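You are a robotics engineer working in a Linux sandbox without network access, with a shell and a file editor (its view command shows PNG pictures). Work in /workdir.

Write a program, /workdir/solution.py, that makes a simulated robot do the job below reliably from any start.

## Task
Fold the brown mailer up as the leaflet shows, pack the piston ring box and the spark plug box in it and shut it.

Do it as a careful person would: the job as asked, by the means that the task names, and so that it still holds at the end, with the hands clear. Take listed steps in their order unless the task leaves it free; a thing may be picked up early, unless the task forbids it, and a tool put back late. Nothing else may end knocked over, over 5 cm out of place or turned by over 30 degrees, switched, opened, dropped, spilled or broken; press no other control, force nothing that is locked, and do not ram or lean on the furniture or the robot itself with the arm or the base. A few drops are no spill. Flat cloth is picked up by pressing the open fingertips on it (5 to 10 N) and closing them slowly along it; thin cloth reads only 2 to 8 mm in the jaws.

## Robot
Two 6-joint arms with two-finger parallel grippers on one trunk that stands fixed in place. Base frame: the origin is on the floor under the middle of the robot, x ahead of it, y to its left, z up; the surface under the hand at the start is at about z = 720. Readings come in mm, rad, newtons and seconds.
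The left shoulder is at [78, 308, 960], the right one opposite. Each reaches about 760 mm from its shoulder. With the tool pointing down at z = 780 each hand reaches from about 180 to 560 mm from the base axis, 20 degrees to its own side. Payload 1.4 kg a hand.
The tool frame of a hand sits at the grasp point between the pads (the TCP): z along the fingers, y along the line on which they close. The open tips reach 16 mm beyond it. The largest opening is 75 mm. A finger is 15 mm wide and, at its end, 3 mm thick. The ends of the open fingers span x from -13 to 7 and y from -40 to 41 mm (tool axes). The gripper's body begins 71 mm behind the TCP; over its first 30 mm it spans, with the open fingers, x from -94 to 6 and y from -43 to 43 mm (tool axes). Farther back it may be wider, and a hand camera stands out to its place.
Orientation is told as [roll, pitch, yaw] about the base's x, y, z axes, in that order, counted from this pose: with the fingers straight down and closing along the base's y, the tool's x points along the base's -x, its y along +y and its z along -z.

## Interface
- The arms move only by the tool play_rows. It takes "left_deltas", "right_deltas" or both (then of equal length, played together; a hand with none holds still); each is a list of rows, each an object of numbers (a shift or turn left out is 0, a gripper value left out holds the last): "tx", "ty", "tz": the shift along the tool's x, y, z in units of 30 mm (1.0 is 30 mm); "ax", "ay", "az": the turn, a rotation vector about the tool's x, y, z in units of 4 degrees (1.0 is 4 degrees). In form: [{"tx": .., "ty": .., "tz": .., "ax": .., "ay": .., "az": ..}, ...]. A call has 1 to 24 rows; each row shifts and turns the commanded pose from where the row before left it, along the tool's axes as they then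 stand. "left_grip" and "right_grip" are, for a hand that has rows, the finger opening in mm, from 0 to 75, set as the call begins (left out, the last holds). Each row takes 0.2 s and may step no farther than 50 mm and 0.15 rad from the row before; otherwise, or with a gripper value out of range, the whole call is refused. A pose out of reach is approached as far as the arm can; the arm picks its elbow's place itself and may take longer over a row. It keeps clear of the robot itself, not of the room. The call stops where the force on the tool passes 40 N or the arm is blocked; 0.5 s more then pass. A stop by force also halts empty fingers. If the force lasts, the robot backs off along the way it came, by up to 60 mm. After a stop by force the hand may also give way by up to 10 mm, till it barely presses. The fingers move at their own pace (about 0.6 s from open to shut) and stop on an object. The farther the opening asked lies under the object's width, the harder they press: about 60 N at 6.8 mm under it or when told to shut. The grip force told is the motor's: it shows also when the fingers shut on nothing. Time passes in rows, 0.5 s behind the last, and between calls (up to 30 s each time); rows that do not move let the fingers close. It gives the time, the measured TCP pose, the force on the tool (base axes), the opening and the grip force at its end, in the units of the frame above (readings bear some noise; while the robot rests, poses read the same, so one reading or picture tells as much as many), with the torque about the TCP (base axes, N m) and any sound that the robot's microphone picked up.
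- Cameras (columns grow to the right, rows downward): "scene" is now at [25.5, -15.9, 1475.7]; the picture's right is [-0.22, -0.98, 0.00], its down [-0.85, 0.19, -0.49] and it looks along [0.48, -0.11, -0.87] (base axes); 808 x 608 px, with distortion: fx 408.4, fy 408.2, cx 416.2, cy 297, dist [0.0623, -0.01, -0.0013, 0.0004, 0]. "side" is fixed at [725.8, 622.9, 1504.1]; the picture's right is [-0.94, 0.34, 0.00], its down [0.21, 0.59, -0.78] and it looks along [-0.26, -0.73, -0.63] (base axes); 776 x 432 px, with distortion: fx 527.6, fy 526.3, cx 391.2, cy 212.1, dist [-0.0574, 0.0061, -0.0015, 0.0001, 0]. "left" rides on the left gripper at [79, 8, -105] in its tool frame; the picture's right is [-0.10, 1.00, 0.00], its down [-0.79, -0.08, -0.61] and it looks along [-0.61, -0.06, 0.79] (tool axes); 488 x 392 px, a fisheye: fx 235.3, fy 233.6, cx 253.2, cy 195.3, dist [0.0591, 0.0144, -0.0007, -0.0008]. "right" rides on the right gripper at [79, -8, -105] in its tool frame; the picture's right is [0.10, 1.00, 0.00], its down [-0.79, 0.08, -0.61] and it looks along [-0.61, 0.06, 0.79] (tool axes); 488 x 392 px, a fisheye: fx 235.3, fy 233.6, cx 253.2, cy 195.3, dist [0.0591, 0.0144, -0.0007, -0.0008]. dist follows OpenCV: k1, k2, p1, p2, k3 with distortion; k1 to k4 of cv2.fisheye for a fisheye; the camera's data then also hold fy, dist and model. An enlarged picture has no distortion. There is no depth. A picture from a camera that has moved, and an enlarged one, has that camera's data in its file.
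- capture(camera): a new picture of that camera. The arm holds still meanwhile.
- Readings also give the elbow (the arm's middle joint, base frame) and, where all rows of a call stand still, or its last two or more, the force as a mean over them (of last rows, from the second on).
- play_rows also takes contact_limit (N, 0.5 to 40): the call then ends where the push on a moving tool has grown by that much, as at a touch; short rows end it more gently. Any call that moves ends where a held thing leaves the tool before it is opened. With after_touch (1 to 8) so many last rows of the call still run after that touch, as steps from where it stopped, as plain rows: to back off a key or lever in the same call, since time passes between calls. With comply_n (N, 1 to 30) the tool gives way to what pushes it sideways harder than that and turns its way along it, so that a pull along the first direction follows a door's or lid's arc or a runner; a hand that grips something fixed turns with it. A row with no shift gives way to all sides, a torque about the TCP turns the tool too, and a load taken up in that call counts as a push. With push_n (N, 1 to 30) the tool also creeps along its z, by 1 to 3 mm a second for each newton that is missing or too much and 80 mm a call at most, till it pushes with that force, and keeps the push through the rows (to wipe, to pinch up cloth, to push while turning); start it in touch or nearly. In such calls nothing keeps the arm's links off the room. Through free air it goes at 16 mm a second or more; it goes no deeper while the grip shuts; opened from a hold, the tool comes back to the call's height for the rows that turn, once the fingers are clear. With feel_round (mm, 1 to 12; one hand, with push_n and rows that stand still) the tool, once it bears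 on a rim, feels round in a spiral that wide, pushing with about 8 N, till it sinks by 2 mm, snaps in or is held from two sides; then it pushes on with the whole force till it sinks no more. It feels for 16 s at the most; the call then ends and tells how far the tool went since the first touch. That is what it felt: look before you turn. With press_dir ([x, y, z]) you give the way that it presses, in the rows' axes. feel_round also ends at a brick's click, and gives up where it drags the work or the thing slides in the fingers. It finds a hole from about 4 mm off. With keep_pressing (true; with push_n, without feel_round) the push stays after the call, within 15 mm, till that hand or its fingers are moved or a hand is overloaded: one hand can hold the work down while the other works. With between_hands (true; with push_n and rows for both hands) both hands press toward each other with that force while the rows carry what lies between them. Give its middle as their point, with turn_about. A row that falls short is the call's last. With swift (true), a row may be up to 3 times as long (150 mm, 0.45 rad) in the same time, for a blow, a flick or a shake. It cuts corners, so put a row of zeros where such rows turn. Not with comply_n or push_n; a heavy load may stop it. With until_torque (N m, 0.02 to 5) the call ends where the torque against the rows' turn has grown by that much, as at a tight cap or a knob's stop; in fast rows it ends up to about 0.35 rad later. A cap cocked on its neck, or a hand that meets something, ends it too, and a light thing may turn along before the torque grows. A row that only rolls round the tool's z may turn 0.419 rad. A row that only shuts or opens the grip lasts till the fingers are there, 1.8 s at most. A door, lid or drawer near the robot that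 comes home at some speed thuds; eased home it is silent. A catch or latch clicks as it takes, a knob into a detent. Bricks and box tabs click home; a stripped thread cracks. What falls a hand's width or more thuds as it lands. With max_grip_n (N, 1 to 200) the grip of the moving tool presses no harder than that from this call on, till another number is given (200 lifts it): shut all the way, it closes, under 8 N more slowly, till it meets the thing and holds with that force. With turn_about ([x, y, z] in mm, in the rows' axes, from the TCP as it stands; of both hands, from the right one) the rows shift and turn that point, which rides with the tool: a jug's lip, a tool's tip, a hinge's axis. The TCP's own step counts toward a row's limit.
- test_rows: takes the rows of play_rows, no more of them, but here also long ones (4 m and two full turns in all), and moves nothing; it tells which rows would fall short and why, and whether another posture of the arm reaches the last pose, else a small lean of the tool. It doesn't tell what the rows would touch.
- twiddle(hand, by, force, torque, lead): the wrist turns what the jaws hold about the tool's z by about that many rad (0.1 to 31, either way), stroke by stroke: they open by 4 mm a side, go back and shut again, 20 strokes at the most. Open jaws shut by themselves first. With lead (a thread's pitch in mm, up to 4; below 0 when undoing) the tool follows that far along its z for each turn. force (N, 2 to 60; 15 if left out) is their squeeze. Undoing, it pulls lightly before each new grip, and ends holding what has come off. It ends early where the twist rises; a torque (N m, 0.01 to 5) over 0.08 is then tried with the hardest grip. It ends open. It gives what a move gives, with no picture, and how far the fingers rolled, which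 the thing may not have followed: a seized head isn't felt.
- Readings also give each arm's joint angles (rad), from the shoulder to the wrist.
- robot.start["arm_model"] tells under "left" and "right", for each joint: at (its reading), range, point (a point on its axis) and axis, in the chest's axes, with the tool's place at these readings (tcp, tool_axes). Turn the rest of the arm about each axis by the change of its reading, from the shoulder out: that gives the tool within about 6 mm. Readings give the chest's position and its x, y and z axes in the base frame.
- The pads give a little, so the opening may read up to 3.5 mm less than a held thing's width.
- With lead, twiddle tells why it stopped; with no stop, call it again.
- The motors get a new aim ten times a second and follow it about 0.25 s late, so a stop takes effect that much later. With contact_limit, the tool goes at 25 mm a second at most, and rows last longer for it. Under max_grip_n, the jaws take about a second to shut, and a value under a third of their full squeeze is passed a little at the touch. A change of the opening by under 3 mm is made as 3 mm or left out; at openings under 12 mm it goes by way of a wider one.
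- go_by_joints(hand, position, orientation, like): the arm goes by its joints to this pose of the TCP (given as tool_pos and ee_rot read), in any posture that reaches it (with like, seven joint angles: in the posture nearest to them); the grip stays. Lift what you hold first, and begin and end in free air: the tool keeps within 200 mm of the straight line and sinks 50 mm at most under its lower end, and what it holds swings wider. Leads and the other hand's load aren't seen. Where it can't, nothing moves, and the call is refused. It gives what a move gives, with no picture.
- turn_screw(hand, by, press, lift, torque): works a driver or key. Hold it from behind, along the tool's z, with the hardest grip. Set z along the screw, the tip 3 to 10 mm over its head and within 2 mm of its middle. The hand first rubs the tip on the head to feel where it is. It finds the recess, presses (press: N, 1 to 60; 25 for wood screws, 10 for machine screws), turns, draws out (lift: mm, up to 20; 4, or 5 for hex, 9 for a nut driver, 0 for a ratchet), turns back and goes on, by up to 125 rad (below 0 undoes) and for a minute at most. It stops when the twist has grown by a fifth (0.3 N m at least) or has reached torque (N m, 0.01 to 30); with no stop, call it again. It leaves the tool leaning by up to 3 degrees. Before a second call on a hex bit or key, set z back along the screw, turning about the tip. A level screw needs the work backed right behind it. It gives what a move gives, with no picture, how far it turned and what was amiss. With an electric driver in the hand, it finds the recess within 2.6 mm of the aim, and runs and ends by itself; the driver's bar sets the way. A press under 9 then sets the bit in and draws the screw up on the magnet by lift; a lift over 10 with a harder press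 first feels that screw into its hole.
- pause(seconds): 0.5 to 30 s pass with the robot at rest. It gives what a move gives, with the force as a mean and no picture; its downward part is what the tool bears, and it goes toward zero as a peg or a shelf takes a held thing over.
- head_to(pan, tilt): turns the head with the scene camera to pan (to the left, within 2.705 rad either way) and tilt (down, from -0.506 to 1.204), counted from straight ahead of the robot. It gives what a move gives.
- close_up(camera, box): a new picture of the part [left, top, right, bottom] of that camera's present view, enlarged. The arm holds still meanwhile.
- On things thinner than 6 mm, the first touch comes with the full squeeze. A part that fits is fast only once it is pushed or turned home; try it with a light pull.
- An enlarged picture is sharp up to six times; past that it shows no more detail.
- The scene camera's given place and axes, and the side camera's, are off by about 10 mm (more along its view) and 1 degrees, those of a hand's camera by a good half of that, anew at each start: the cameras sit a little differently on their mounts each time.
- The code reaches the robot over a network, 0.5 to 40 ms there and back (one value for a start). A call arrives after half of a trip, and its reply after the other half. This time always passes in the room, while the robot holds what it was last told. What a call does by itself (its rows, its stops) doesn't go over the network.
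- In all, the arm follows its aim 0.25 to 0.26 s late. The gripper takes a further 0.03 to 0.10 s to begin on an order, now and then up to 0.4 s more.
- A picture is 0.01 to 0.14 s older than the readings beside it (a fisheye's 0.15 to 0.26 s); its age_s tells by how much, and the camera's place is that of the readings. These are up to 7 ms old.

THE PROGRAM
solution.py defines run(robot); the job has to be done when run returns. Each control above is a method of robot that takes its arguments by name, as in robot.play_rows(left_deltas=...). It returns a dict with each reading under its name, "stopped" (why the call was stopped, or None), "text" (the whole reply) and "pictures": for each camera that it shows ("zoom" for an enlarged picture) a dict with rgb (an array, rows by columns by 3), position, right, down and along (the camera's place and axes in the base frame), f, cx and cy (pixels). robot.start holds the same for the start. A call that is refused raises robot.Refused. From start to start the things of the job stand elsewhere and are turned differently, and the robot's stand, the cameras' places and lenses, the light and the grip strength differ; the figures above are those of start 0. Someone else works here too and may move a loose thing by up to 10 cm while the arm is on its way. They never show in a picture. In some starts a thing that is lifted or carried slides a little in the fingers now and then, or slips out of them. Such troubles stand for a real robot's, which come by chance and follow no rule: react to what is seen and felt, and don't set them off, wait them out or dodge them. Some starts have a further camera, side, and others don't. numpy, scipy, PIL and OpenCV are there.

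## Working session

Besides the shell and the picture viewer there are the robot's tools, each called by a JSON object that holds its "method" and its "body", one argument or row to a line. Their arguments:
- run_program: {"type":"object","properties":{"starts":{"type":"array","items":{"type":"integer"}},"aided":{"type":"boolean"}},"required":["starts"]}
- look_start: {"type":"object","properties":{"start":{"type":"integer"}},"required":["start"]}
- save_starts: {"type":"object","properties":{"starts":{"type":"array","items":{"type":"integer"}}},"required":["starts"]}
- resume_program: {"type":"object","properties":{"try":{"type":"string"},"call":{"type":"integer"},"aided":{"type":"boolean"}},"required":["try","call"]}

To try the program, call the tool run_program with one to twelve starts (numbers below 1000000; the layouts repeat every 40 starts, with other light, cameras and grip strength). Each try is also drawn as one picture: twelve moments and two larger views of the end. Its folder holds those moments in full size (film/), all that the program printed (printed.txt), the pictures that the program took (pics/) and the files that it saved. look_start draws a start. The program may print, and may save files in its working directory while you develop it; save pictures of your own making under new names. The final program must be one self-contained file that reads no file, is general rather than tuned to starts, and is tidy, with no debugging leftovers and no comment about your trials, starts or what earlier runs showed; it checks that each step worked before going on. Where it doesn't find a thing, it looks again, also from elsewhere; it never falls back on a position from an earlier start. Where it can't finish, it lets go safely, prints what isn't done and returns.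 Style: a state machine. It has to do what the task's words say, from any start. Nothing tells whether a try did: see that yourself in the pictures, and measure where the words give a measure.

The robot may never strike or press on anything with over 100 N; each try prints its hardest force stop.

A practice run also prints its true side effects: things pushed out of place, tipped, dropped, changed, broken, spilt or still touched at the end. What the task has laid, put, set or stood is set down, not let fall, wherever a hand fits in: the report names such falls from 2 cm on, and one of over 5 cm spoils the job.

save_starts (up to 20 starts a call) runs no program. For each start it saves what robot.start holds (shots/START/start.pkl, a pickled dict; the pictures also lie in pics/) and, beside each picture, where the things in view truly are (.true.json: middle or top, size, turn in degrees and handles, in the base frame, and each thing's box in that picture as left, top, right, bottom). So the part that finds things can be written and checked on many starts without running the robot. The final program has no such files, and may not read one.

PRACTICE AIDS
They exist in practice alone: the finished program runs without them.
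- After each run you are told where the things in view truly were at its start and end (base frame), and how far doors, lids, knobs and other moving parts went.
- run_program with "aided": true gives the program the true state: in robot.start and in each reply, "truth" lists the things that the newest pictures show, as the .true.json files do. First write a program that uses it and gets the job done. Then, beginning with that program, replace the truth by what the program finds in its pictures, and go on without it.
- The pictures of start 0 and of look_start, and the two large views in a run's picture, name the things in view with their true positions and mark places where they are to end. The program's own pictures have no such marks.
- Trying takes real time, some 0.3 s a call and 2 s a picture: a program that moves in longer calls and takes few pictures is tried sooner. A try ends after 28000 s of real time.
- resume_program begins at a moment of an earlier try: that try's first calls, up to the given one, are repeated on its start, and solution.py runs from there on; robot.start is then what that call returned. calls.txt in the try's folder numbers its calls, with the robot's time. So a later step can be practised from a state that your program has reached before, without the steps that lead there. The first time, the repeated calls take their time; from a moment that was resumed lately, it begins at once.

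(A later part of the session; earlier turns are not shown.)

```bash
cd /workdir; cat src/p1_arm.py src/p2_mailer.py
```

```text
"""Folds the brown mailer, packs the two small boxes in it and shuts it.

Lengths are in mm and forces in N. The mailer's own frame has its origin under the middle of its
floor, X to its right, Y toward its lid and Z up; hinge angles are in degrees, 0 when flat.
"""
from dataclasses import dataclass, field, replace
from itertools import product

import cv2
import numpy as np
from scipy.spatial.transform import Rotation

# ------------------------------------------------------------------ geometry

X, Y, Z = np.eye(3)
BENCH = 720.0


def vec(*values):
    return np.array(values, float)


def unit(vector):
    return vector / (np.linalg.norm(vector, axis=-1, keepdims=True) + 1e-12)


def turn(vector):
    """The rotation matrix of a rotation vector."""
    return cv2.Rodrigues(np.asarray(vector, float))[0]


def turn_vector(axes):
    return Rotation.from_matrix(axes).as_rotvec()


def about(axis, degrees):
    return turn(axis * np.radians(degrees))


def heading(degrees):
    return vec(np.cos(np.radians(degrees)), np.sin(np.radians(degrees)), 0)


def bearing(vector):
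    return np.degrees(np.arctan2(vector[1], vector[0]))


def wrapped(degrees, period=360):
    return (degrees + period / 2) % period - period / 2


def lean(toward, tilt, camera):
    """Tool axes: fingers down, the camera on the bearing `camera`, then the tips tilted to `toward`."""
    return about(heading(toward - 90), tilt) @ about(Z, camera) @ np.diag([1.0, -1, -1])


# ------------------------------------------------------------------ arms

SIDES = {"left": 1, "right": -1}
LOW = vec(-2.583, -1.536, 0.26, -1.536, 0.035, -2.059)
HIGH = vec(3.019, 2.059, 3.054, 1.536, 3.107, 2.059)
UPPER_ARM, FOREARM, FOREARM_KINK = 264.0, np.hypot(245, 60), np.arctan2(60, 245)
FLANGE_TO_TCP = vec(166.3, 0, -44)
FLANGE_TO_TOOL = np.array([[0, 0, 1.0], [0, 1, 0], [-1, 0, 0]])
POINTING_DOWN = np.diag([-1.0, 1, -1])
GAINS = vec(80, 80, 80, 10, 10, 10)                          # N m / rad
FLEX = np.radians([0.11, 0.06, 0.11, 0.4, 0.5, 0.5])         # rad / N m, behind the encoders
SAG = np.radians([0, 0.11, 0.33, 0.55, 0.5, 0.5])            # the same under the arm's own weight
BACKLASH = np.radians([0.2, 0.22, 0.23, 0.22, 0.12, 0.6])
PLAY = BACKLASH + np.radians([0.2, 0.75, 0.6, 0.45, 0.35, 0.4])   # backlash and friction together
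TIP = vec(0, 0, 15.5)


def arm_base(name):
    return vec(60, 300 * SIDES[name], 960)


def links(name, q):
    """The TCP, the tool's axes, and a point and the axis of each joint."""
    mirror = -SIDES[name]
    base = arm_base(name)
    swivel = turn(Z * mirror * q[0])
    shoulder = base + swivel @ vec(20, 0, 0)
    elbow = shoulder + swivel @ turn(Y * q[1]) @ vec(0, 0, UPPER_ARM)
    fore = swivel @ turn(Y * (q[1] + q[2] - np.pi / 2))
    knuckle = elbow + fore @ vec(245, 0, 60)
    pitched = fore @ turn(Y * q[3])
    wrist = knuckle + pitched @ vec(74, 0, 0)
    yawed = pitched @ turn(Z * -mirror * (q[4] - np.pi / 2))
    flange = yawed @ turn(X * mirror * q[5])
    across = swivel[:, 1]
    return (wrist + flange @ FLANGE_TO_TCP, flange @ FLANGE_TO_TOOL,
            np.array([base, shoulder, elbow, knuckle, wrist, wrist]),
            np.array([Z * mirror, across, across, across, -mirror * pitched[:, 2], mirror * yawed[:, 0]]))


def solve(name, tcp, axes):
    """The joint angles for a tool pose, and how far inside the arm's limits they are (rad)."""
    mirror = -SIDES[name]
    flange = axes @ FLANGE_TO_TOOL.T
    wrist = tcp - flange @ FLANGE_TO_TCP - arm_base(name)
    azimuth = np.arctan2(wrist[1], wrist[0])
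    swivel = turn(Z * azimuth)
    along = swivel.T @ flange[:, 0]
    sideways, pitch = np.arcsin(np.clip(along[1], -1, 1)), np.arctan2(-along[2], along[0])
    pitched = swivel @ turn(Y * pitch)
    knuckle = swivel.T @ (wrist - 74 * pitched[:, 0]) - vec(20, 0, 0)
    span = np.hypot(knuckle[0], knuckle[2])
    bend = np.arccos(np.clip((span ** 2 - UPPER_ARM ** 2 - FOREARM ** 2) / (2 * UPPER_ARM * FOREARM), -1, 1))
    shoulder = (np.arctan2(knuckle[0], knuckle[2])
                - np.arctan2(FOREARM * np.sin(bend), UPPER_ARM + FOREARM * np.cos(bend)))
    elbow = bend + FOREARM_KINK
    roll = (pitched @ turn(Z * sideways)).T @ flange
    q = vec(mirror * azimuth, shoulder, elbow, pitch - (shoulder + elbow - np.pi / 2),
            np.pi / 2 - mirror * sideways, mirror * np.arctan2(roll[2, 1], roll[1, 1]))
    return q, min((q - LOW).min(), (HIGH - q).min(), (UPPER_ARM + FOREARM - 4 - span) / 150)


def tool_pose(reply, name):
    axes = Rotation.from_euler("xyz", reply[name + "_ee_rot"]).as_matrix() @ POINTING_DOWN
    return np.array(reply[name + "_tool_pos"], float), axes


@dataclass
class Spot:
    """Where the point `tip` of a tool is to be, how the tool is turned, and the force it exerts there."""
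    point: np.ndarray
    axes: np.ndarray
    force: np.ndarray = field(default_factory=lambda: np.zeros(3))
    tip: np.ndarray = field(default_factory=lambda: TIP)

    @property
    def tcp(self):
        return self.point - self.axes @ self.tip

    def shifted(self, by):
        return replace(self, point=self.point + by, force=np.zeros(3))


class OutOfReach(Exception):
    pass


class Arm:
    """Turns true poses of the fingers into commands for soft joints with friction and wrong zeros."""

    def __init__(self, name, reply):
        self.name = name
        self.offset = np.zeros(6)
        self.lead = np.zeros(6)
        self.read(reply)
        self.start_over()

    def read(self, reply):
        self.reading = tool_pose(reply, self.name)
        self.motors = solve(self.name, *self.reading)[0]
        self.gap = reply[self.name + "_finger_gap"]

    def start_over(self):
        """Goes on from where the arm stands, as after a stop."""
        self.sent = self.reading
        self.lead = np.zeros(6)
        self.load = np.zeros(6)
        self.wanted = self.joints()
        self.goal = self.spot()

    def bending(self, q, load):
        """What the true joint angles have beyond the motors' readings."""
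        tcp, axes, points, directions = links(self.name, q)
        middles = np.vstack([(points[1:4] + points[2:5]) / 2, points[4], tcp + axes @ vec(-38, 0, -110)])
        weights = 9.81e-3 * vec(1.3, 1.0, 0.45, 0.4, 0.75)
        levers = np.cross(directions[:, None], middles[None] - points[:, None])[..., 2]
        gravity = -(np.triu(levers, -1) * weights).sum(1)
        return self.offset + SAG * gravity - FLEX * load - BACKLASH * np.clip(self.lead / PLAY, -1, 1)

    def joints(self):
        return self.motors + self.bending(self.motors, self.load)

    def spot(self, tip=TIP):
        tcp, axes = links(self.name, self.joints())[:2]
        return Spot(tcp + axes @ tip, axes, tip=tip)

    def joints_for(self, spot):
        return solve(self.name, spot.tcp, spot.axes)[0]

    def margin(self, spot):
        """How far inside their limits the motors are at a spot."""
        q, margin = solve(self.name, spot.tcp, spot.axes)
        q = q - self.offset
        return min(margin, (q - LOW).min(), (HIGH - q).min())

    def command(self):
        friction = self.lead - BACKLASH * np.clip(self.lead / PLAY, -1, 1)
        q = self.wanted - self.bending(self.wanted, self.load) + friction + self.load / GAINS
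        return links(self.name, np.clip(q, LOW + 0.02, HIGH - 0.02))[:2]

    def step_to(self, spot):
        q, margin = solve(self.name, spot.tcp, spot.axes)
        if margin < -0.1:
            raise OutOfReach(f"the {self.name} hand cannot reach {spot.point.round()}")
        points, directions = links(self.name, q)[2:]
        self.lead = np.clip(self.lead + 8 * (q - self.wanted), -PLAY, PLAY)
        self.load = np.cross(directions, (spot.point - points) / 1000) @ spot.force
        self.wanted, self.goal = q, spot
        return self.command()

    def follow(self, spots, pace):
        """Commands for straight lines through the spots, `pace` mm a row."""
        commands = []
        for spot in spots:
            old = self.goal
            start = old.tcp + old.axes @ spot.tip
            twist = turn_vector(old.axes.T @ spot.axes)
            rows = int(np.ceil(max(1, np.linalg.norm(spot.point - start) / pace, np.linalg.norm(twist) / 0.12,
                                   np.linalg.norm(spot.force - old.force) / (1 + pace / 5))))
            for share in np.arange(1, rows + 1) / rows:
                commands.append(self.step_to(Spot(
                    start + (spot.point - start) * share, old.axes @ turn(twist * share),
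                    old.force + (spot.force - old.force) * share, spot.tip)))
        return commands

    def swing(self, path):
        """Commands for a path of joint angles through free air."""
        poses = [links(self.name, q)[:2] for q in path]
        return [self.step_to(Spot(tcp + axes @ TIP, axes)) for tcp, axes in poses]

    def miss(self):
        return self.goal.point - self.spot(self.goal.tip).point

    def nudge(self):
        """A command that makes up for what the joints still lack of the last spot."""
        lack = self.wanted - self.joints()
        way = np.sign(lack)
        lead = way * np.maximum(PLAY, way * (self.lead + lack))
        self.lead = np.where(abs(lack) > np.radians(0.12), np.clip(lead, -4 * PLAY, 4 * PLAY), self.lead)
        return [self.command()]

    def rows(self, commands):
        """The rows of play_rows for the commands; one that is too long is cut up."""
        rows = []
        for tcp, axes in commands:
            (start, old), twist = self.sent, turn_vector(self.sent[1].T @ axes)
            pieces = int(max(np.linalg.norm(tcp - start) / 48, np.linalg.norm(twist) / 0.145)) + 1
            for piece in range(pieces):
                shift = (old @ turn(twist * piece / pieces)).T @ (tcp - start) / pieces
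                values = [*shift / 30, *np.degrees(twist / pieces) / 4]
                rows.append(dict(zip(("tx", "ty", "tz", "ax", "ay", "az"), map(float, values))))
            self.sent = tcp, axes
        return rows


def arm_balls(name, q, gap):
    """Balls (x, y, z, radius) that fill the hand and the forearm, the fingers' first."""
    tcp, axes, points, directions = links(name, q)
    hand = [(x, side * (gap / 2 + max(0, (10 - z) * 0.16)), z, radius) for side in (1, -1) for x, z, radius in
            ((0, 10, 5), (-3, -2, 8), (-14, -14, 9), (-2, -18, 8), (-8, -36, 14), (-32, -36, 14),
             (-8, -58, 16), (-40, -58, 16), (-76, -60, 16))]
    hand += [(x, y, -82, 19) for x in (-10, -44, -78) for y in (-28, 0, 28)]
    hand += [(-44, 0, z, 31) for z in (-110, -135, -160, -185)]
    hand += [(x, SIDES[name] * x / 10, -120, 8) for x in (5, 25, 45, 62)] + [(80, 8 * SIDES[name], -118, 18)]
    hand = np.array(hand, float)
    hand[:, :3] = hand[:, :3] @ axes.T + tcp
    forearm = [(*(points[3] + (points[2] - points[3]) * share + 15 * Z), 42) for share in np.linspace(0.15, 1, 7)]
    wrist = [(*(points[4] + directions[4] * 45 * SIDES[name]), 36), (*points[4], 34), (*points[3], 45)]
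    return np.vstack([hand, wrist, forearm])


def gap_to_trunk(balls):
    outside = np.maximum(abs(balls[:, :3] - vec(47, 0, 885)) - vec(113, 410, 8), 0)
    return (np.linalg.norm(outside, axis=1) - balls[:, 3]).min()


def gap_between(balls, others):
    distances = np.linalg.norm(balls[:, None, :3] - others[None, :, :3], axis=2)
    return (distances - balls[:, None, 3] - others[None, :, 3]).min()


# ------------------------------------------------------------------ the mailer

CARD = 2.8
HALF_WIDTH, HALF_DEPTH, HEIGHT = 85.7, 50.5, 58.8
EAR_HINGE, EAR_LENGTH = 82.4, 46.0
LID_LENGTH, LID_HALF_WIDTH, WING_LENGTH, TUCK_LENGTH = 97.7, 74.4, 49.8, 53.6
OUTER_WALL, WALL_TOP, INNER_WALL = 59.0, 6.9, 56.2
LEFT, RIGHT = -1, 1


@dataclass
class Panel:
    """A piece of the flat blank with the hinge that joins it to its parent."""
    parent: str
    pivot: np.ndarray
    axis: np.ndarray
    outline: np.ndarray


def sided(side, name):
    return ("right " if side == RIGHT else "left ") + name


def make_panels():
    def symmetric(half):
        return np.array(half + [(-x, y) for x, y in half[::-1]])

    ear = np.array([(82.4, 53.8), (124.5, 53.8), (128.4, 57.7), (128.4, 91.3), (104, 106.2), (82.4, 107.4)])
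    wing = np.array([(74.4, 112.1), (85, 114.2), (95, 119.3), (105, 128), (115, 140), (124.2, 153.8),
                     (124.2, 183.6), (74.4, 201)])
    outer = np.array([(85.7, -50.5), (90, -52), (144.7, -52), (144.7, 52), (90, 52), (85.7, 50.5)])
    top = np.array([(144.7, -47.8), (151.6, -47.8), (151.6, 47.8), (144.7, 47.8)])
    inner = np.array([(151.6, -47.8), (207.8, -44.8), (207.8, 44.8), (151.6, 47.8)])
    panels = {
        "floor": Panel(None, 0 * X, X, symmetric([(85.7, -50.5), (85.7, 50.5)])),
        "front wall": Panel("floor", -50.5 * Y, -X, symmetric(
            [(3.3, -99), (8.5, -102.8), (11, -109.4), (82.4, -109.4), (82.4, -50.5)])),
        "back wall": Panel("floor", 50.5 * Y, X, symmetric([(82.4, 50.5), (82.4, 109.3)])),
        "lid": Panel("back wall", 109.3 * Y, X, symmetric([(74.4, 109.3), (74.4, 207)])),
        "tuck flap": Panel("lid", 207 * Y, X, symmetric(
            [(69.9, 207), (69.9, 238.6), (68.1, 247.1), (63.4, 254.1), (56.3, 258.9), (48, 260.6)]))}
    for side in (LEFT, RIGHT):
        for name, parent, hinge, outline in (
                ("front ear", "front wall", 82.4, ear * (1, -1)), ("back ear", "back wall", 82.4, ear),
                ("outer wall", "floor", 85.7, outer), ("wall top", sided(side, "outer wall"), 144.7, top),
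                ("inner wall", sided(side, "wall top"), 151.6, inner), ("lid wing", "lid", 74.4, wing)):
            panels[sided(side, name)] = Panel(parent, side * hinge * X, -side * Y, outline * (side, 1))
    return panels


PANELS = make_panels()
NAMES = list(PANELS)


def inside(outline, points):
    a, b = outline, np.roll(outline, -1, 0)
    x, y = points[:, :1], points[:, 1:2]
    crossing = a[:, 0] + (y - a[:, 1]) * (b[:, 0] - a[:, 0]) / (b[:, 1] - a[:, 1] + 1e-12)
    return (((a[:, 1] > y) != (b[:, 1] > y)) & (x < crossing)).sum(1) % 2 == 1


def distance_to(outline, points):
    """Distance in the plane from points to a polygon, 0 inside it."""
    edges = np.roll(outline, -1, 0) - outline
    offsets = points[:, None, :2] - outline
    shares = np.clip((offsets * edges).sum(2) / (edges ** 2).sum(1), 0, 1)
    return np.linalg.norm(offsets - shares[..., None] * edges, axis=2).min(1) * ~inside(outline, points)


def panel_frames(angles):
    """For each panel the rotation and shift from the flat blank's mid-plane to the mailer's frame."""
    frames = {"floor": (np.eye(3), Z * CARD / 2)}
    for name, panel in PANELS.items():
        if panel.parent:
            fold = about(panel.axis, angles.get(name, 0))
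            axes, shift = frames[panel.parent]
            frames[name] = axes @ fold, axes @ (panel.pivot - fold @ panel.pivot) + shift
    return frames


def on_panel(name, angles, x, y, z=0):
    """Where a point of the flat blank gets to, and its panel's axes."""
    axes, shift = panel_frames(angles)[name]
    return axes @ vec(x, y, z) + shift, axes


@dataclass
class Mailer:
    centre: np.ndarray
    yaw: float
    angles: dict = field(default_factory=lambda: dict.fromkeys(NAMES[1:], 0.0))

    @property
    def axes(self):
        return about(Z, self.yaw)

    def to_base(self, points):
        return points @ self.axes.T + self.centre

    def from_base(self, points):
        return (points - self.centre) @ self.axes

    def placed(self, spot):
        axes = self.axes
        return Spot(self.to_base(spot.point), axes @ spot.axes, axes @ spot.force, spot.tip)

    def gaps_to(self, balls):
        """For each panel how far it is from the nearest of the balls."""
        points, gaps = self.from_base(balls[:, :3]), {}
        for name, (axes, shift) in panel_frames(self.angles).items():
            flat = (points - shift) @ axes
            gaps[name] = (np.hypot(distance_to(PANELS[name].outline, flat), flat[:, 2]) - balls[:, 3]).min() - CARD / 2
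        return gaps


@dataclass
class Parcel:
    """One of the two boxes to be packed; its yaw is the bearing of its length."""
    name: str
    size: np.ndarray
    centre: np.ndarray = None
    yaw: float = 0.0
    held: bool = False
    packed: bool = False

    def gap_to(self, balls):
        if self.centre is None:
            return np.inf
        outside = np.maximum(abs((balls[:, :3] - self.centre) @ about(Z, self.yaw)) - self.size / 2, 0)
        return (np.linalg.norm(outside, axis=1) - balls[:, 3]).min()
```

```bash
cd /workdir; cat src/p4_motion.py src/p5_job.py
```

```text
# ------------------------------------------------------------------ moving

class Setback(Exception):
    """A step did not go as planned; it can be tried again."""


def rest_spot(name):
    return Spot(vec(290, 420 * SIDES[name], 905), POINTING_DOWN)


def joint_path(corners):
    """Rows of joint angles through the corners, eased at both ends."""
    corners = np.array(corners)
    lengths = abs(np.diff(corners, axis=0) / vec(0.08, 0.08, 0.08, 0.11, 0.11, 0.12)).max(1)
    marks = np.r_[0, np.cumsum(lengths)]
    strides = np.r_[0.5, np.ones(max(0, int(np.ceil(marks[-1] - 1.6)))), 0.6, 0.35, 0.15]
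    stations = np.cumsum(strides) / strides.sum() * marks[-1]
    return list(np.transpose([np.interp(stations, marks, joint) for joint in corners.T]))


class Body:
    """Both arms, moved one at a time and kept clear of each other and of the work."""

    def __init__(self, robot):
        self.robot = robot
        self.arms = {side: Arm(name, robot.start) for side, name in ((LEFT, "left"), (RIGHT, "right"))}
        self.mailer = None
        self.parcels = []

    def call(self, control, **arguments):
        reply = getattr(self.robot, control)(**arguments)
        if "left_tool_pos" in reply:
            for arm in self.arms.values():
                arm.read(reply)
        return reply

    def other(self, arm):
        return self.arms[RIGHT if arm is self.arms[LEFT] else LEFT]

    def play_together(self, commands, **options):
        rows = {arm.name + "_deltas": arm.rows(poses) for arm, poses in commands.items()}
        length = max(map(len, rows.values()))
        rows = {key: some + [{"tx": 0.0}] * (length - len(some)) for key, some in rows.items()}
        for first in range(0, length, 24):
            reply = self.call("play_rows", **{key: some[first:first + 24] for key, some in rows.items()}, **options)
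            options = {}
            if reply["stopped"]:
                for arm in commands:
                    arm.start_over()
                raise Setback(reply["stopped"])
        return reply

    def play(self, arm, commands, grip=None, squeeze=200):
        options = {} if grip is None else {arm.name + "_grip": float(grip), "max_grip_n": float(squeeze)}
        return self.play_together({arm: commands}, **options)

    def move(self, arm, spots, pace=12, **options):
        return self.play(arm, arm.follow(spots, pace), **options)

    def work(self, arm, spots, pace=12, **options):
        """Moves through spots that are given in the mailer's frame."""
        return self.move(arm, [self.mailer.placed(spot) for spot in spots], pace, **options)

    def set_grip(self, arm, opening, squeeze=200):
        return self.play(arm, [arm.sent] * (6 if squeeze < 200 else 2), grip=opening, squeeze=squeeze)

    def touch_down(self, arm, spot, force):
        """Sets the fingertips gently on a spot (base frame) and presses down."""
        self.move(arm, [spot.shifted(7 * Z)])
        self.settle(arm, 2.5)
        self.play(arm, arm.follow([replace(spot, force=-3 * Z)], 2.5) + arm.follow([replace(spot, force=-force * Z)], 12))

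    def settle(self, arm, within=1.2):
        for _ in range(3):
            if np.linalg.norm(arm.miss()) < within:
                break
            self.play(arm, arm.nudge())

    def go_by_joints(self, arm, spot):
        """The one move to an absolute pose; after it the commanded pose is known."""
        (tcp, axes), = arm.follow([spot], np.inf)[-1:]
        turned = Rotation.from_matrix(axes @ POINTING_DOWN).as_euler("xyz")
        self.call("go_by_joints", hand=arm.name, position=tcp.tolist(), orientation=turned.tolist(),
                  like=np.insert(arm.wanted, 2, 0).tolist())
        arm.sent = tcp, axes

    def clearance(self, arm, q, gap):
        balls, other = arm_balls(arm.name, q, gap), self.other(arm)
        gaps = [(balls[:, 2] - balls[:, 3]).min() - BENCH, gap_to_trunk(balls) - 5,
                gap_between(balls, arm_balls(other.name, other.wanted, other.gap)) - 10]
        gaps += [parcel.gap_to(balls) for parcel in self.parcels if not parcel.held]
        if self.mailer:
            gaps += self.mailer.gaps_to(balls).values()
        return min(gaps)

    def route(self, arm, end, gap):
        """The first of a few ways through the air that keeps clear of everything, else the clearest."""
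        def raised(q, by):
            tcp, axes = links(arm.name, q)[:2]
            higher, margin = solve(arm.name, tcp + by * Z, axes)
            return higher if margin > 0.05 else None

        start = arm.wanted
        rest = arm.joints_for(rest_spot(arm.name))
        heights = sorted(product((0, 40, 90, 150), repeat=2), key=sum)
        ways = [[start, raised(start, up), *by, raised(end, down), end] for by in ([], [rest]) for up, down in heights]
        ends = [(links(arm.name, q)[0], self.clearance(arm, q, gap)) for q in (start, end)]
        best, best_slack = None, -np.inf
        for corners in ways:
            if any(corner is None for corner in corners):
                continue
            path, slack = joint_path(corners), np.inf
            for q in path[:-1]:
                tcp = links(arm.name, q)[0]
                needed = min(22, *(room + 0.1 * np.linalg.norm(tcp - place) - 3 for place, room in ends))
                slack = min(slack, self.clearance(arm, q, gap) - needed)
                if slack < min(best_slack, 0):
                    break
            if slack > best_slack:
                best, best_slack = path, slack
            if slack >= 0:
                break
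        return best

    def travel(self, arm, spot, grip=None):
        if arm.margin(spot) < -0.05:
            raise OutOfReach(f"the {arm.name} hand cannot reach {spot.point.round()}")
        path = self.route(arm, arm.joints_for(spot), max(arm.gap, grip or 0))
        self.play(arm, arm.swing(path[:-1]) + [arm.step_to(spot)], grip=grip)

    def rest(self, arm):
        self.travel(arm, rest_spot(arm.name))


# ------------------------------------------------------------------ the job

WORK_YAW = -110
TO_FRONT, TO_BACK = 270, 90
DRAG_POINTS = [(0, 0), (0, 158), (0, 232)] + [(side * x, y) for side in (LEFT, RIGHT) for x, y in
                                              ((180, 0), (115, 0), (102, -77), (102, 77), (97, 163))]


def outward(side):
    """The bearing of one side in the mailer's frame."""
    return 0 if side == RIGHT else 180


def pad(axes, gap, toward):
    """The end of the pad of that finger which lies toward a direction."""
    return TIP + Y * np.sign(axes[:, 1] @ toward) * gap / 2


def between(first, last, share):
    return Mailer(first.centre + (last.centre - first.centre) * share,
                  first.yaw + wrapped(last.yaw - first.yaw) * share)


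def steps(first, last, step):
    return np.linspace(first, last, int(np.ceil(abs(last - first) / step)) + 1)


class Job(Body):
    def __init__(self, robot):
        super().__init__(robot)
        self.parcels = [Parcel("piston ring box", vec(66, 55, 16)), Parcel("spark plug box", vec(85, 24, 20))]
        self.state = "find"
        self.pinning = None

    def run(self):
        while self.state != "done":
            self.state = self.step()

    def step(self):
        return getattr(self, self.state)()

    # -------------------------------------------------------------- making room

    def find(self):
        self.survey()
        normal, offset = self.edge
        x = 388
        y = np.clip((offset + 92 - normal[0] * x) / normal[1], -60, 40)
        self.target = Mailer(vec(x, y, BENCH), WORK_YAW)
        return "park"

    def room_at(self, arm, spot, gap):
        """How comfortable a spot is for an arm: below 0 it is out of reach or too near the trunk."""
        margin = arm.margin(spot)
        if margin < 0.08:
            return margin - 0.08
        return min(margin - 0.08, (gap_to_trunk(arm_balls(arm.name, arm.joints_for(spot), gap)) - 20) / 100, 0.25)

    def grasp_spot(self, parcel, camera, tilt):
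        """The hand across a box, its tips tilted away from the camera's side."""
        point = vec(*parcel.centre[:2], BENCH + 4 + 6 * np.sin(np.radians(tilt))) - heading(camera) * tilt / 6
        return Spot(point, lean(camera + 180, tilt, camera))

    def grasps(self, parcel, tilts):
        """The ways to take a box, as (arm, camera bearing, tilt), the best first."""
        found = []
        for arm, quarter, tilt in product(self.arms.values(), range(4), tilts):
            if parcel.size[1 - quarter % 2] > 70:
                continue
            spot = self.grasp_spot(parcel, parcel.yaw + 90 * quarter, tilt)
            room = min(self.room_at(arm, where, 75) for where in (spot, spot.shifted(45 * Z)))
            if room > 0:
                found.append((room - abs(tilt - 20) / 200 - quarter % 2 * 0.3, arm, parcel.yaw + 90 * quarter, tilt))
        return [way[1:] for way in sorted(found, key=lambda way: -way[0])]

    def out_of_the_way(self, parcel, centre):
        x, y, _ = self.target.from_base(centre)
        radius = np.linalg.norm(parcel.size[:2]) / 2
        if y < 110 + radius and abs(x) < 330 + radius:
            return False
        ball = vec(*centre[:2], BENCH, radius)[None]
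        return all(min(between(self.mailer, self.target, share).gaps_to(ball).values()) > 18
                   for share in np.linspace(0, 1, 5))

    def parking_spot(self, parcel, arm, tilt):
        """The hand's spot at the nearest free place on the bench that is out of the way."""
        normal, offset = self.edge
        base, others = arm_base(arm.name), [other for other in self.parcels if other is not parcel]
        places = [vec(x, y, BENCH) for x in range(400, 720, 15) for y in range(-150, 420, 15)]
        for centre in sorted(places, key=lambda place: np.linalg.norm(place - arm_base("left"))):
            if not 45 < normal @ centre - offset < 350 or any(
                    np.linalg.norm((centre - other.centre)[:2]) < 105 for other in others):
                continue
            spot = self.grasp_spot(replace(parcel, centre=centre), bearing(base - centre), tilt)
            if self.out_of_the_way(parcel, centre) and self.room_at(arm, spot, 75) > 0:
                return spot
        return None

    def take_parcel(self, parcel, arm, camera, tilt):
        spot = self.grasp_spot(parcel, camera, tilt)
        self.travel(arm, spot.shifted(45 * Z), grip=75)
        self.sight(arm)
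        self.move(arm, [spot.shifted(20 * Z)])
        self.settle(arm, 2)
        self.move(arm, [spot])
        self.settle(arm, 2)
        self.set_grip(arm, 0, squeeze=14)
        self.tell(arm, "gripped")
        parcel.held = True

    def park(self):
        for parcel in self.parcels:
            if self.out_of_the_way(parcel, parcel.centre) and self.grasps(parcel, [30]):
                continue
            for arm, camera, tilt in self.grasps(parcel, [10, 20, 30, 40, 48]):
                place = self.parking_spot(parcel, arm, tilt)
                if place is not None:
                    break
            print(parcel.name, arm.name, camera, tilt, place.point)
            self.take_parcel(parcel, arm, camera, tilt)
            self.move(arm, [arm.goal.shifted(32 * Z), place.shifted(32 * Z), place.shifted(5 * Z)], pace=25)
            self.move(arm, [replace(place, force=-2 * Z)], pace=4)
            self.tell(arm, "down")
            self.set_grip(arm, 75)
            parcel.held = False
            self.move(arm, [place.shifted(45 * Z)])
            self.rest(arm)
            self.look_at_parcels()
            print(parcel.centre, parcel.yaw)
        return "drag"

    def drag_spots(self, arm, point, tilt, poses):
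        """One fingertip on a point of the blank, for each of the blank's poses."""
        spots = []
        for pose in poses:
            place = pose.to_base(vec(*point, CARD + 6 * abs(np.sin(np.radians(tilt)))))
            away = bearing(place - arm_base(arm.name))
            spots.append(Spot(place, lean(away, tilt, away + 180)))
        return spots

    def drag_holds(self, poses):
        """For both arms the spots from which they can slide the blank through the poses."""
        choices = []
        for arm in self.arms.values():
            holds = []
            for point in DRAG_POINTS:
                room, tilt = max((min(self.room_at(arm, spot, 0) for spot in self.drag_spots(arm, point, tilt, poses[::4]))
                                  - abs(tilt - 10) / 400, tilt) for tilt in (-20, 10, 30, 48))
                spots = self.drag_spots(arm, point, tilt, poses)
                holds.append((room, point, spots, [arm_balls(arm.name, arm.joints_for(spot), 0) for spot in spots[::4]]))
            choices.append(sorted(holds, key=lambda hold: -hold[0])[:8])

        def merit(pair):
            left, right = pair
            apart = min(gap_between(*balls) for balls in zip(left[3], right[3]))
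            spread = np.linalg.norm(np.subtract(left[1], right[1]))
            return min(left[0], right[0], (apart - 30) / 100, (spread - 150) / 500) + spread / 5000

        return [hold[2] for hold in max(product(*choices), key=merit)]

    def drag(self):
        for _ in range(4):
            way = self.target.centre - self.mailer.centre
            if np.linalg.norm(way) < 15 and abs(wrapped(self.target.yaw - self.mailer.yaw)) < 3:
                return "lift_wing"
            poses = [between(self.mailer, self.target, share) for share in np.linspace(0, 1, 21)]
            holds = dict(zip(self.arms.values(), self.drag_holds(poses)))
            for arm, spots in holds.items():
                print(arm.name, self.mailer.from_base(spots[0].point), spots[0].axes[:, 2])
                self.travel(arm, spots[0].shifted(55 * Z), grip=0)
                self.sight(arm)
            for arm, spots in holds.items():
                self.touch_down(arm, spots[0], 7)
            commands = {}
            for arm, spots in holds.items():
                pulls = [unit(new.point - old.point) * min(4.8, 1.5 * step) for step, (old, new) in enumerate(zip(spots, spots[1:]))]
                commands[arm] = [arm.step_to(replace(spot, force=pull - 7 * Z)) for spot, pull in zip(spots, pulls + pulls[-1:])]
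            self.play_together(commands)
            for arm in holds:
                self.tell(arm, "dragged")
            self.play_together({arm: arm.follow([spots[-1], spots[-1].shifted(40 * Z)], 15) for arm, spots in holds.items()})
            for arm in holds:
                self.rest(arm)
            self.look()
        return "lift_wing"

    # -------------------------------------------------------------- strokes

    def pin(self, side, spot, gap, force=20):
        """Holds the mailer down with one hand."""
        arm = self.arms[side]
        self.unpin()
        self.travel(arm, self.mailer.placed(spot.shifted(-25 * spot.axes[:, 2])), grip=gap)
        self.sight(arm)
        self.touch_down(arm, self.mailer.placed(spot), force)
        self.tell(arm, "pin")
        self.pinning = side

    def unpin(self):
        if self.pinning:
            arm, self.pinning = self.arms[self.pinning], None
            self.move(arm, [arm.goal.shifted(0 * Z), arm.goal.shifted(15 * Z)])

    def lift_edge(self, arm, name, point, out, folds, camera, push):
        """Lifts a flat panel by its edge: a pad presses on the edge and carries it up by friction."""
        gap, axes = 40, lean(bearing(-out), 10, camera)
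        tip = pad(axes, gap, out)
        edge = vec(*point, 0)
        landing = Spot(edge + 4.5 * out, axes, tip=tip)
        self.travel(arm, self.mailer.placed(landing.shifted(30 * Z)), grip=gap)
        self.sight(arm)
        self.work(arm, [landing.shifted(7 * Z)])
        self.settle(arm)
        self.tell(arm, "over")
        self.work(arm, [replace(landing, force=-5 * Z)], pace=2.5)
        self.tell(arm, "landed")
        path = [Spot(edge, axes, -down * Z - push * out, tip) for down in (5, 4, 3, 2, 1)]
        for angles in folds:
            place, panel = on_panel(name, {**self.mailer.angles, **angles}, *point)
            path.append(Spot(place - Z, axes, panel @ (Z - push * out), tip))
        self.work(arm, path[:5], pace=2)
        self.tell(arm, "pushed")
        self.work(arm, path[5:], pace=5)
        self.tell(arm, "lifted")
        self.look(tag="lifted")
        self.work(arm, [path[-1].shifted(25 * out)])

    def push_path(self, name, point, out, folds, axes, overlap, force):
        """Spots for shut fingers that carry a panel round by its edge and, once it is steep, by its face."""
        path = []
        for angles in folds:
            edge, panel = on_panel(name, {**self.mailer.angles, **angles}, *point)
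            normal = panel[:, 2]
            along = axes[:, 2] if axes[:, 2] @ normal < 0 else -panel @ out
            thickness = CARD / 2 + abs(axes[:, 1] @ normal) * 3 + abs(axes[:, 0] @ normal) * 6
            place = edge + overlap * along - thickness * normal
            place[2] = max(place[2], 2)
            path.append(Spot(place, axes, force * normal))
        return path

    def push_up(self, arm, name, point, out, goal, axes, overlap, force):
        """Bends one hinge beyond `goal` so that it springs back to it."""
        aim = goal + 13
        for _ in range(4):
            now = self.mailer.angles[name]
            if now > goal - 3:
                return
            path = self.push_path(name, point, out, [{name: angle} for angle in steps(now, aim, 8)], axes, overlap, force)
            away = on_panel(name, self.mailer.angles, *point)[1] @ unit(out * np.cos(np.radians(now)) - Z * np.sin(np.radians(now)))
            first = path[0].shifted(14 * away)
            if np.linalg.norm(self.mailer.to_base(first.point) - arm.goal.point) > 25 or arm.gap > 5:
                self.travel(arm, self.mailer.placed(first.shifted(12 * Z + 8 * away)), grip=0)
                self.sight(arm)
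            self.work(arm, [first])
            self.settle(arm, 2)
            self.work(arm, path, pace=7)
            self.settle(arm)
            self.tell(arm, "pushed")
            self.look(tag="pushed")
            back = self.push_path(name, point, out, [{name: aim - 15}, {name: aim - 32}], axes, overlap, 0)
            self.work(arm, back)
            self.look()
            aim += np.clip(goal - self.mailer.angles[name], 0, 10)

    # -------------------------------------------------------------- folding

    def lift_wing(self):
        self.pin(LEFT, Spot(vec(-10, 35, CARD), lean(TO_BACK, 25, TO_FRONT)), 75)
        name = "right lid wing"
        self.lift_edge(self.arms[RIGHT], name, (124.2, 169), X, [{name: angle} for angle in steps(0, 48, 8)], TO_FRONT, 4.5)
        self.look()
        return "raise_wing"

    def raise_wing(self):
        self.push_up(self.arms[RIGHT], "right lid wing", (124.2, 169), X, 85, lean(180, 30, TO_FRONT), 12, 1.5)
        return "back_wall"

    def back_wall(self):
        return "done"


def run(robot):
    Job(robot).run()
```

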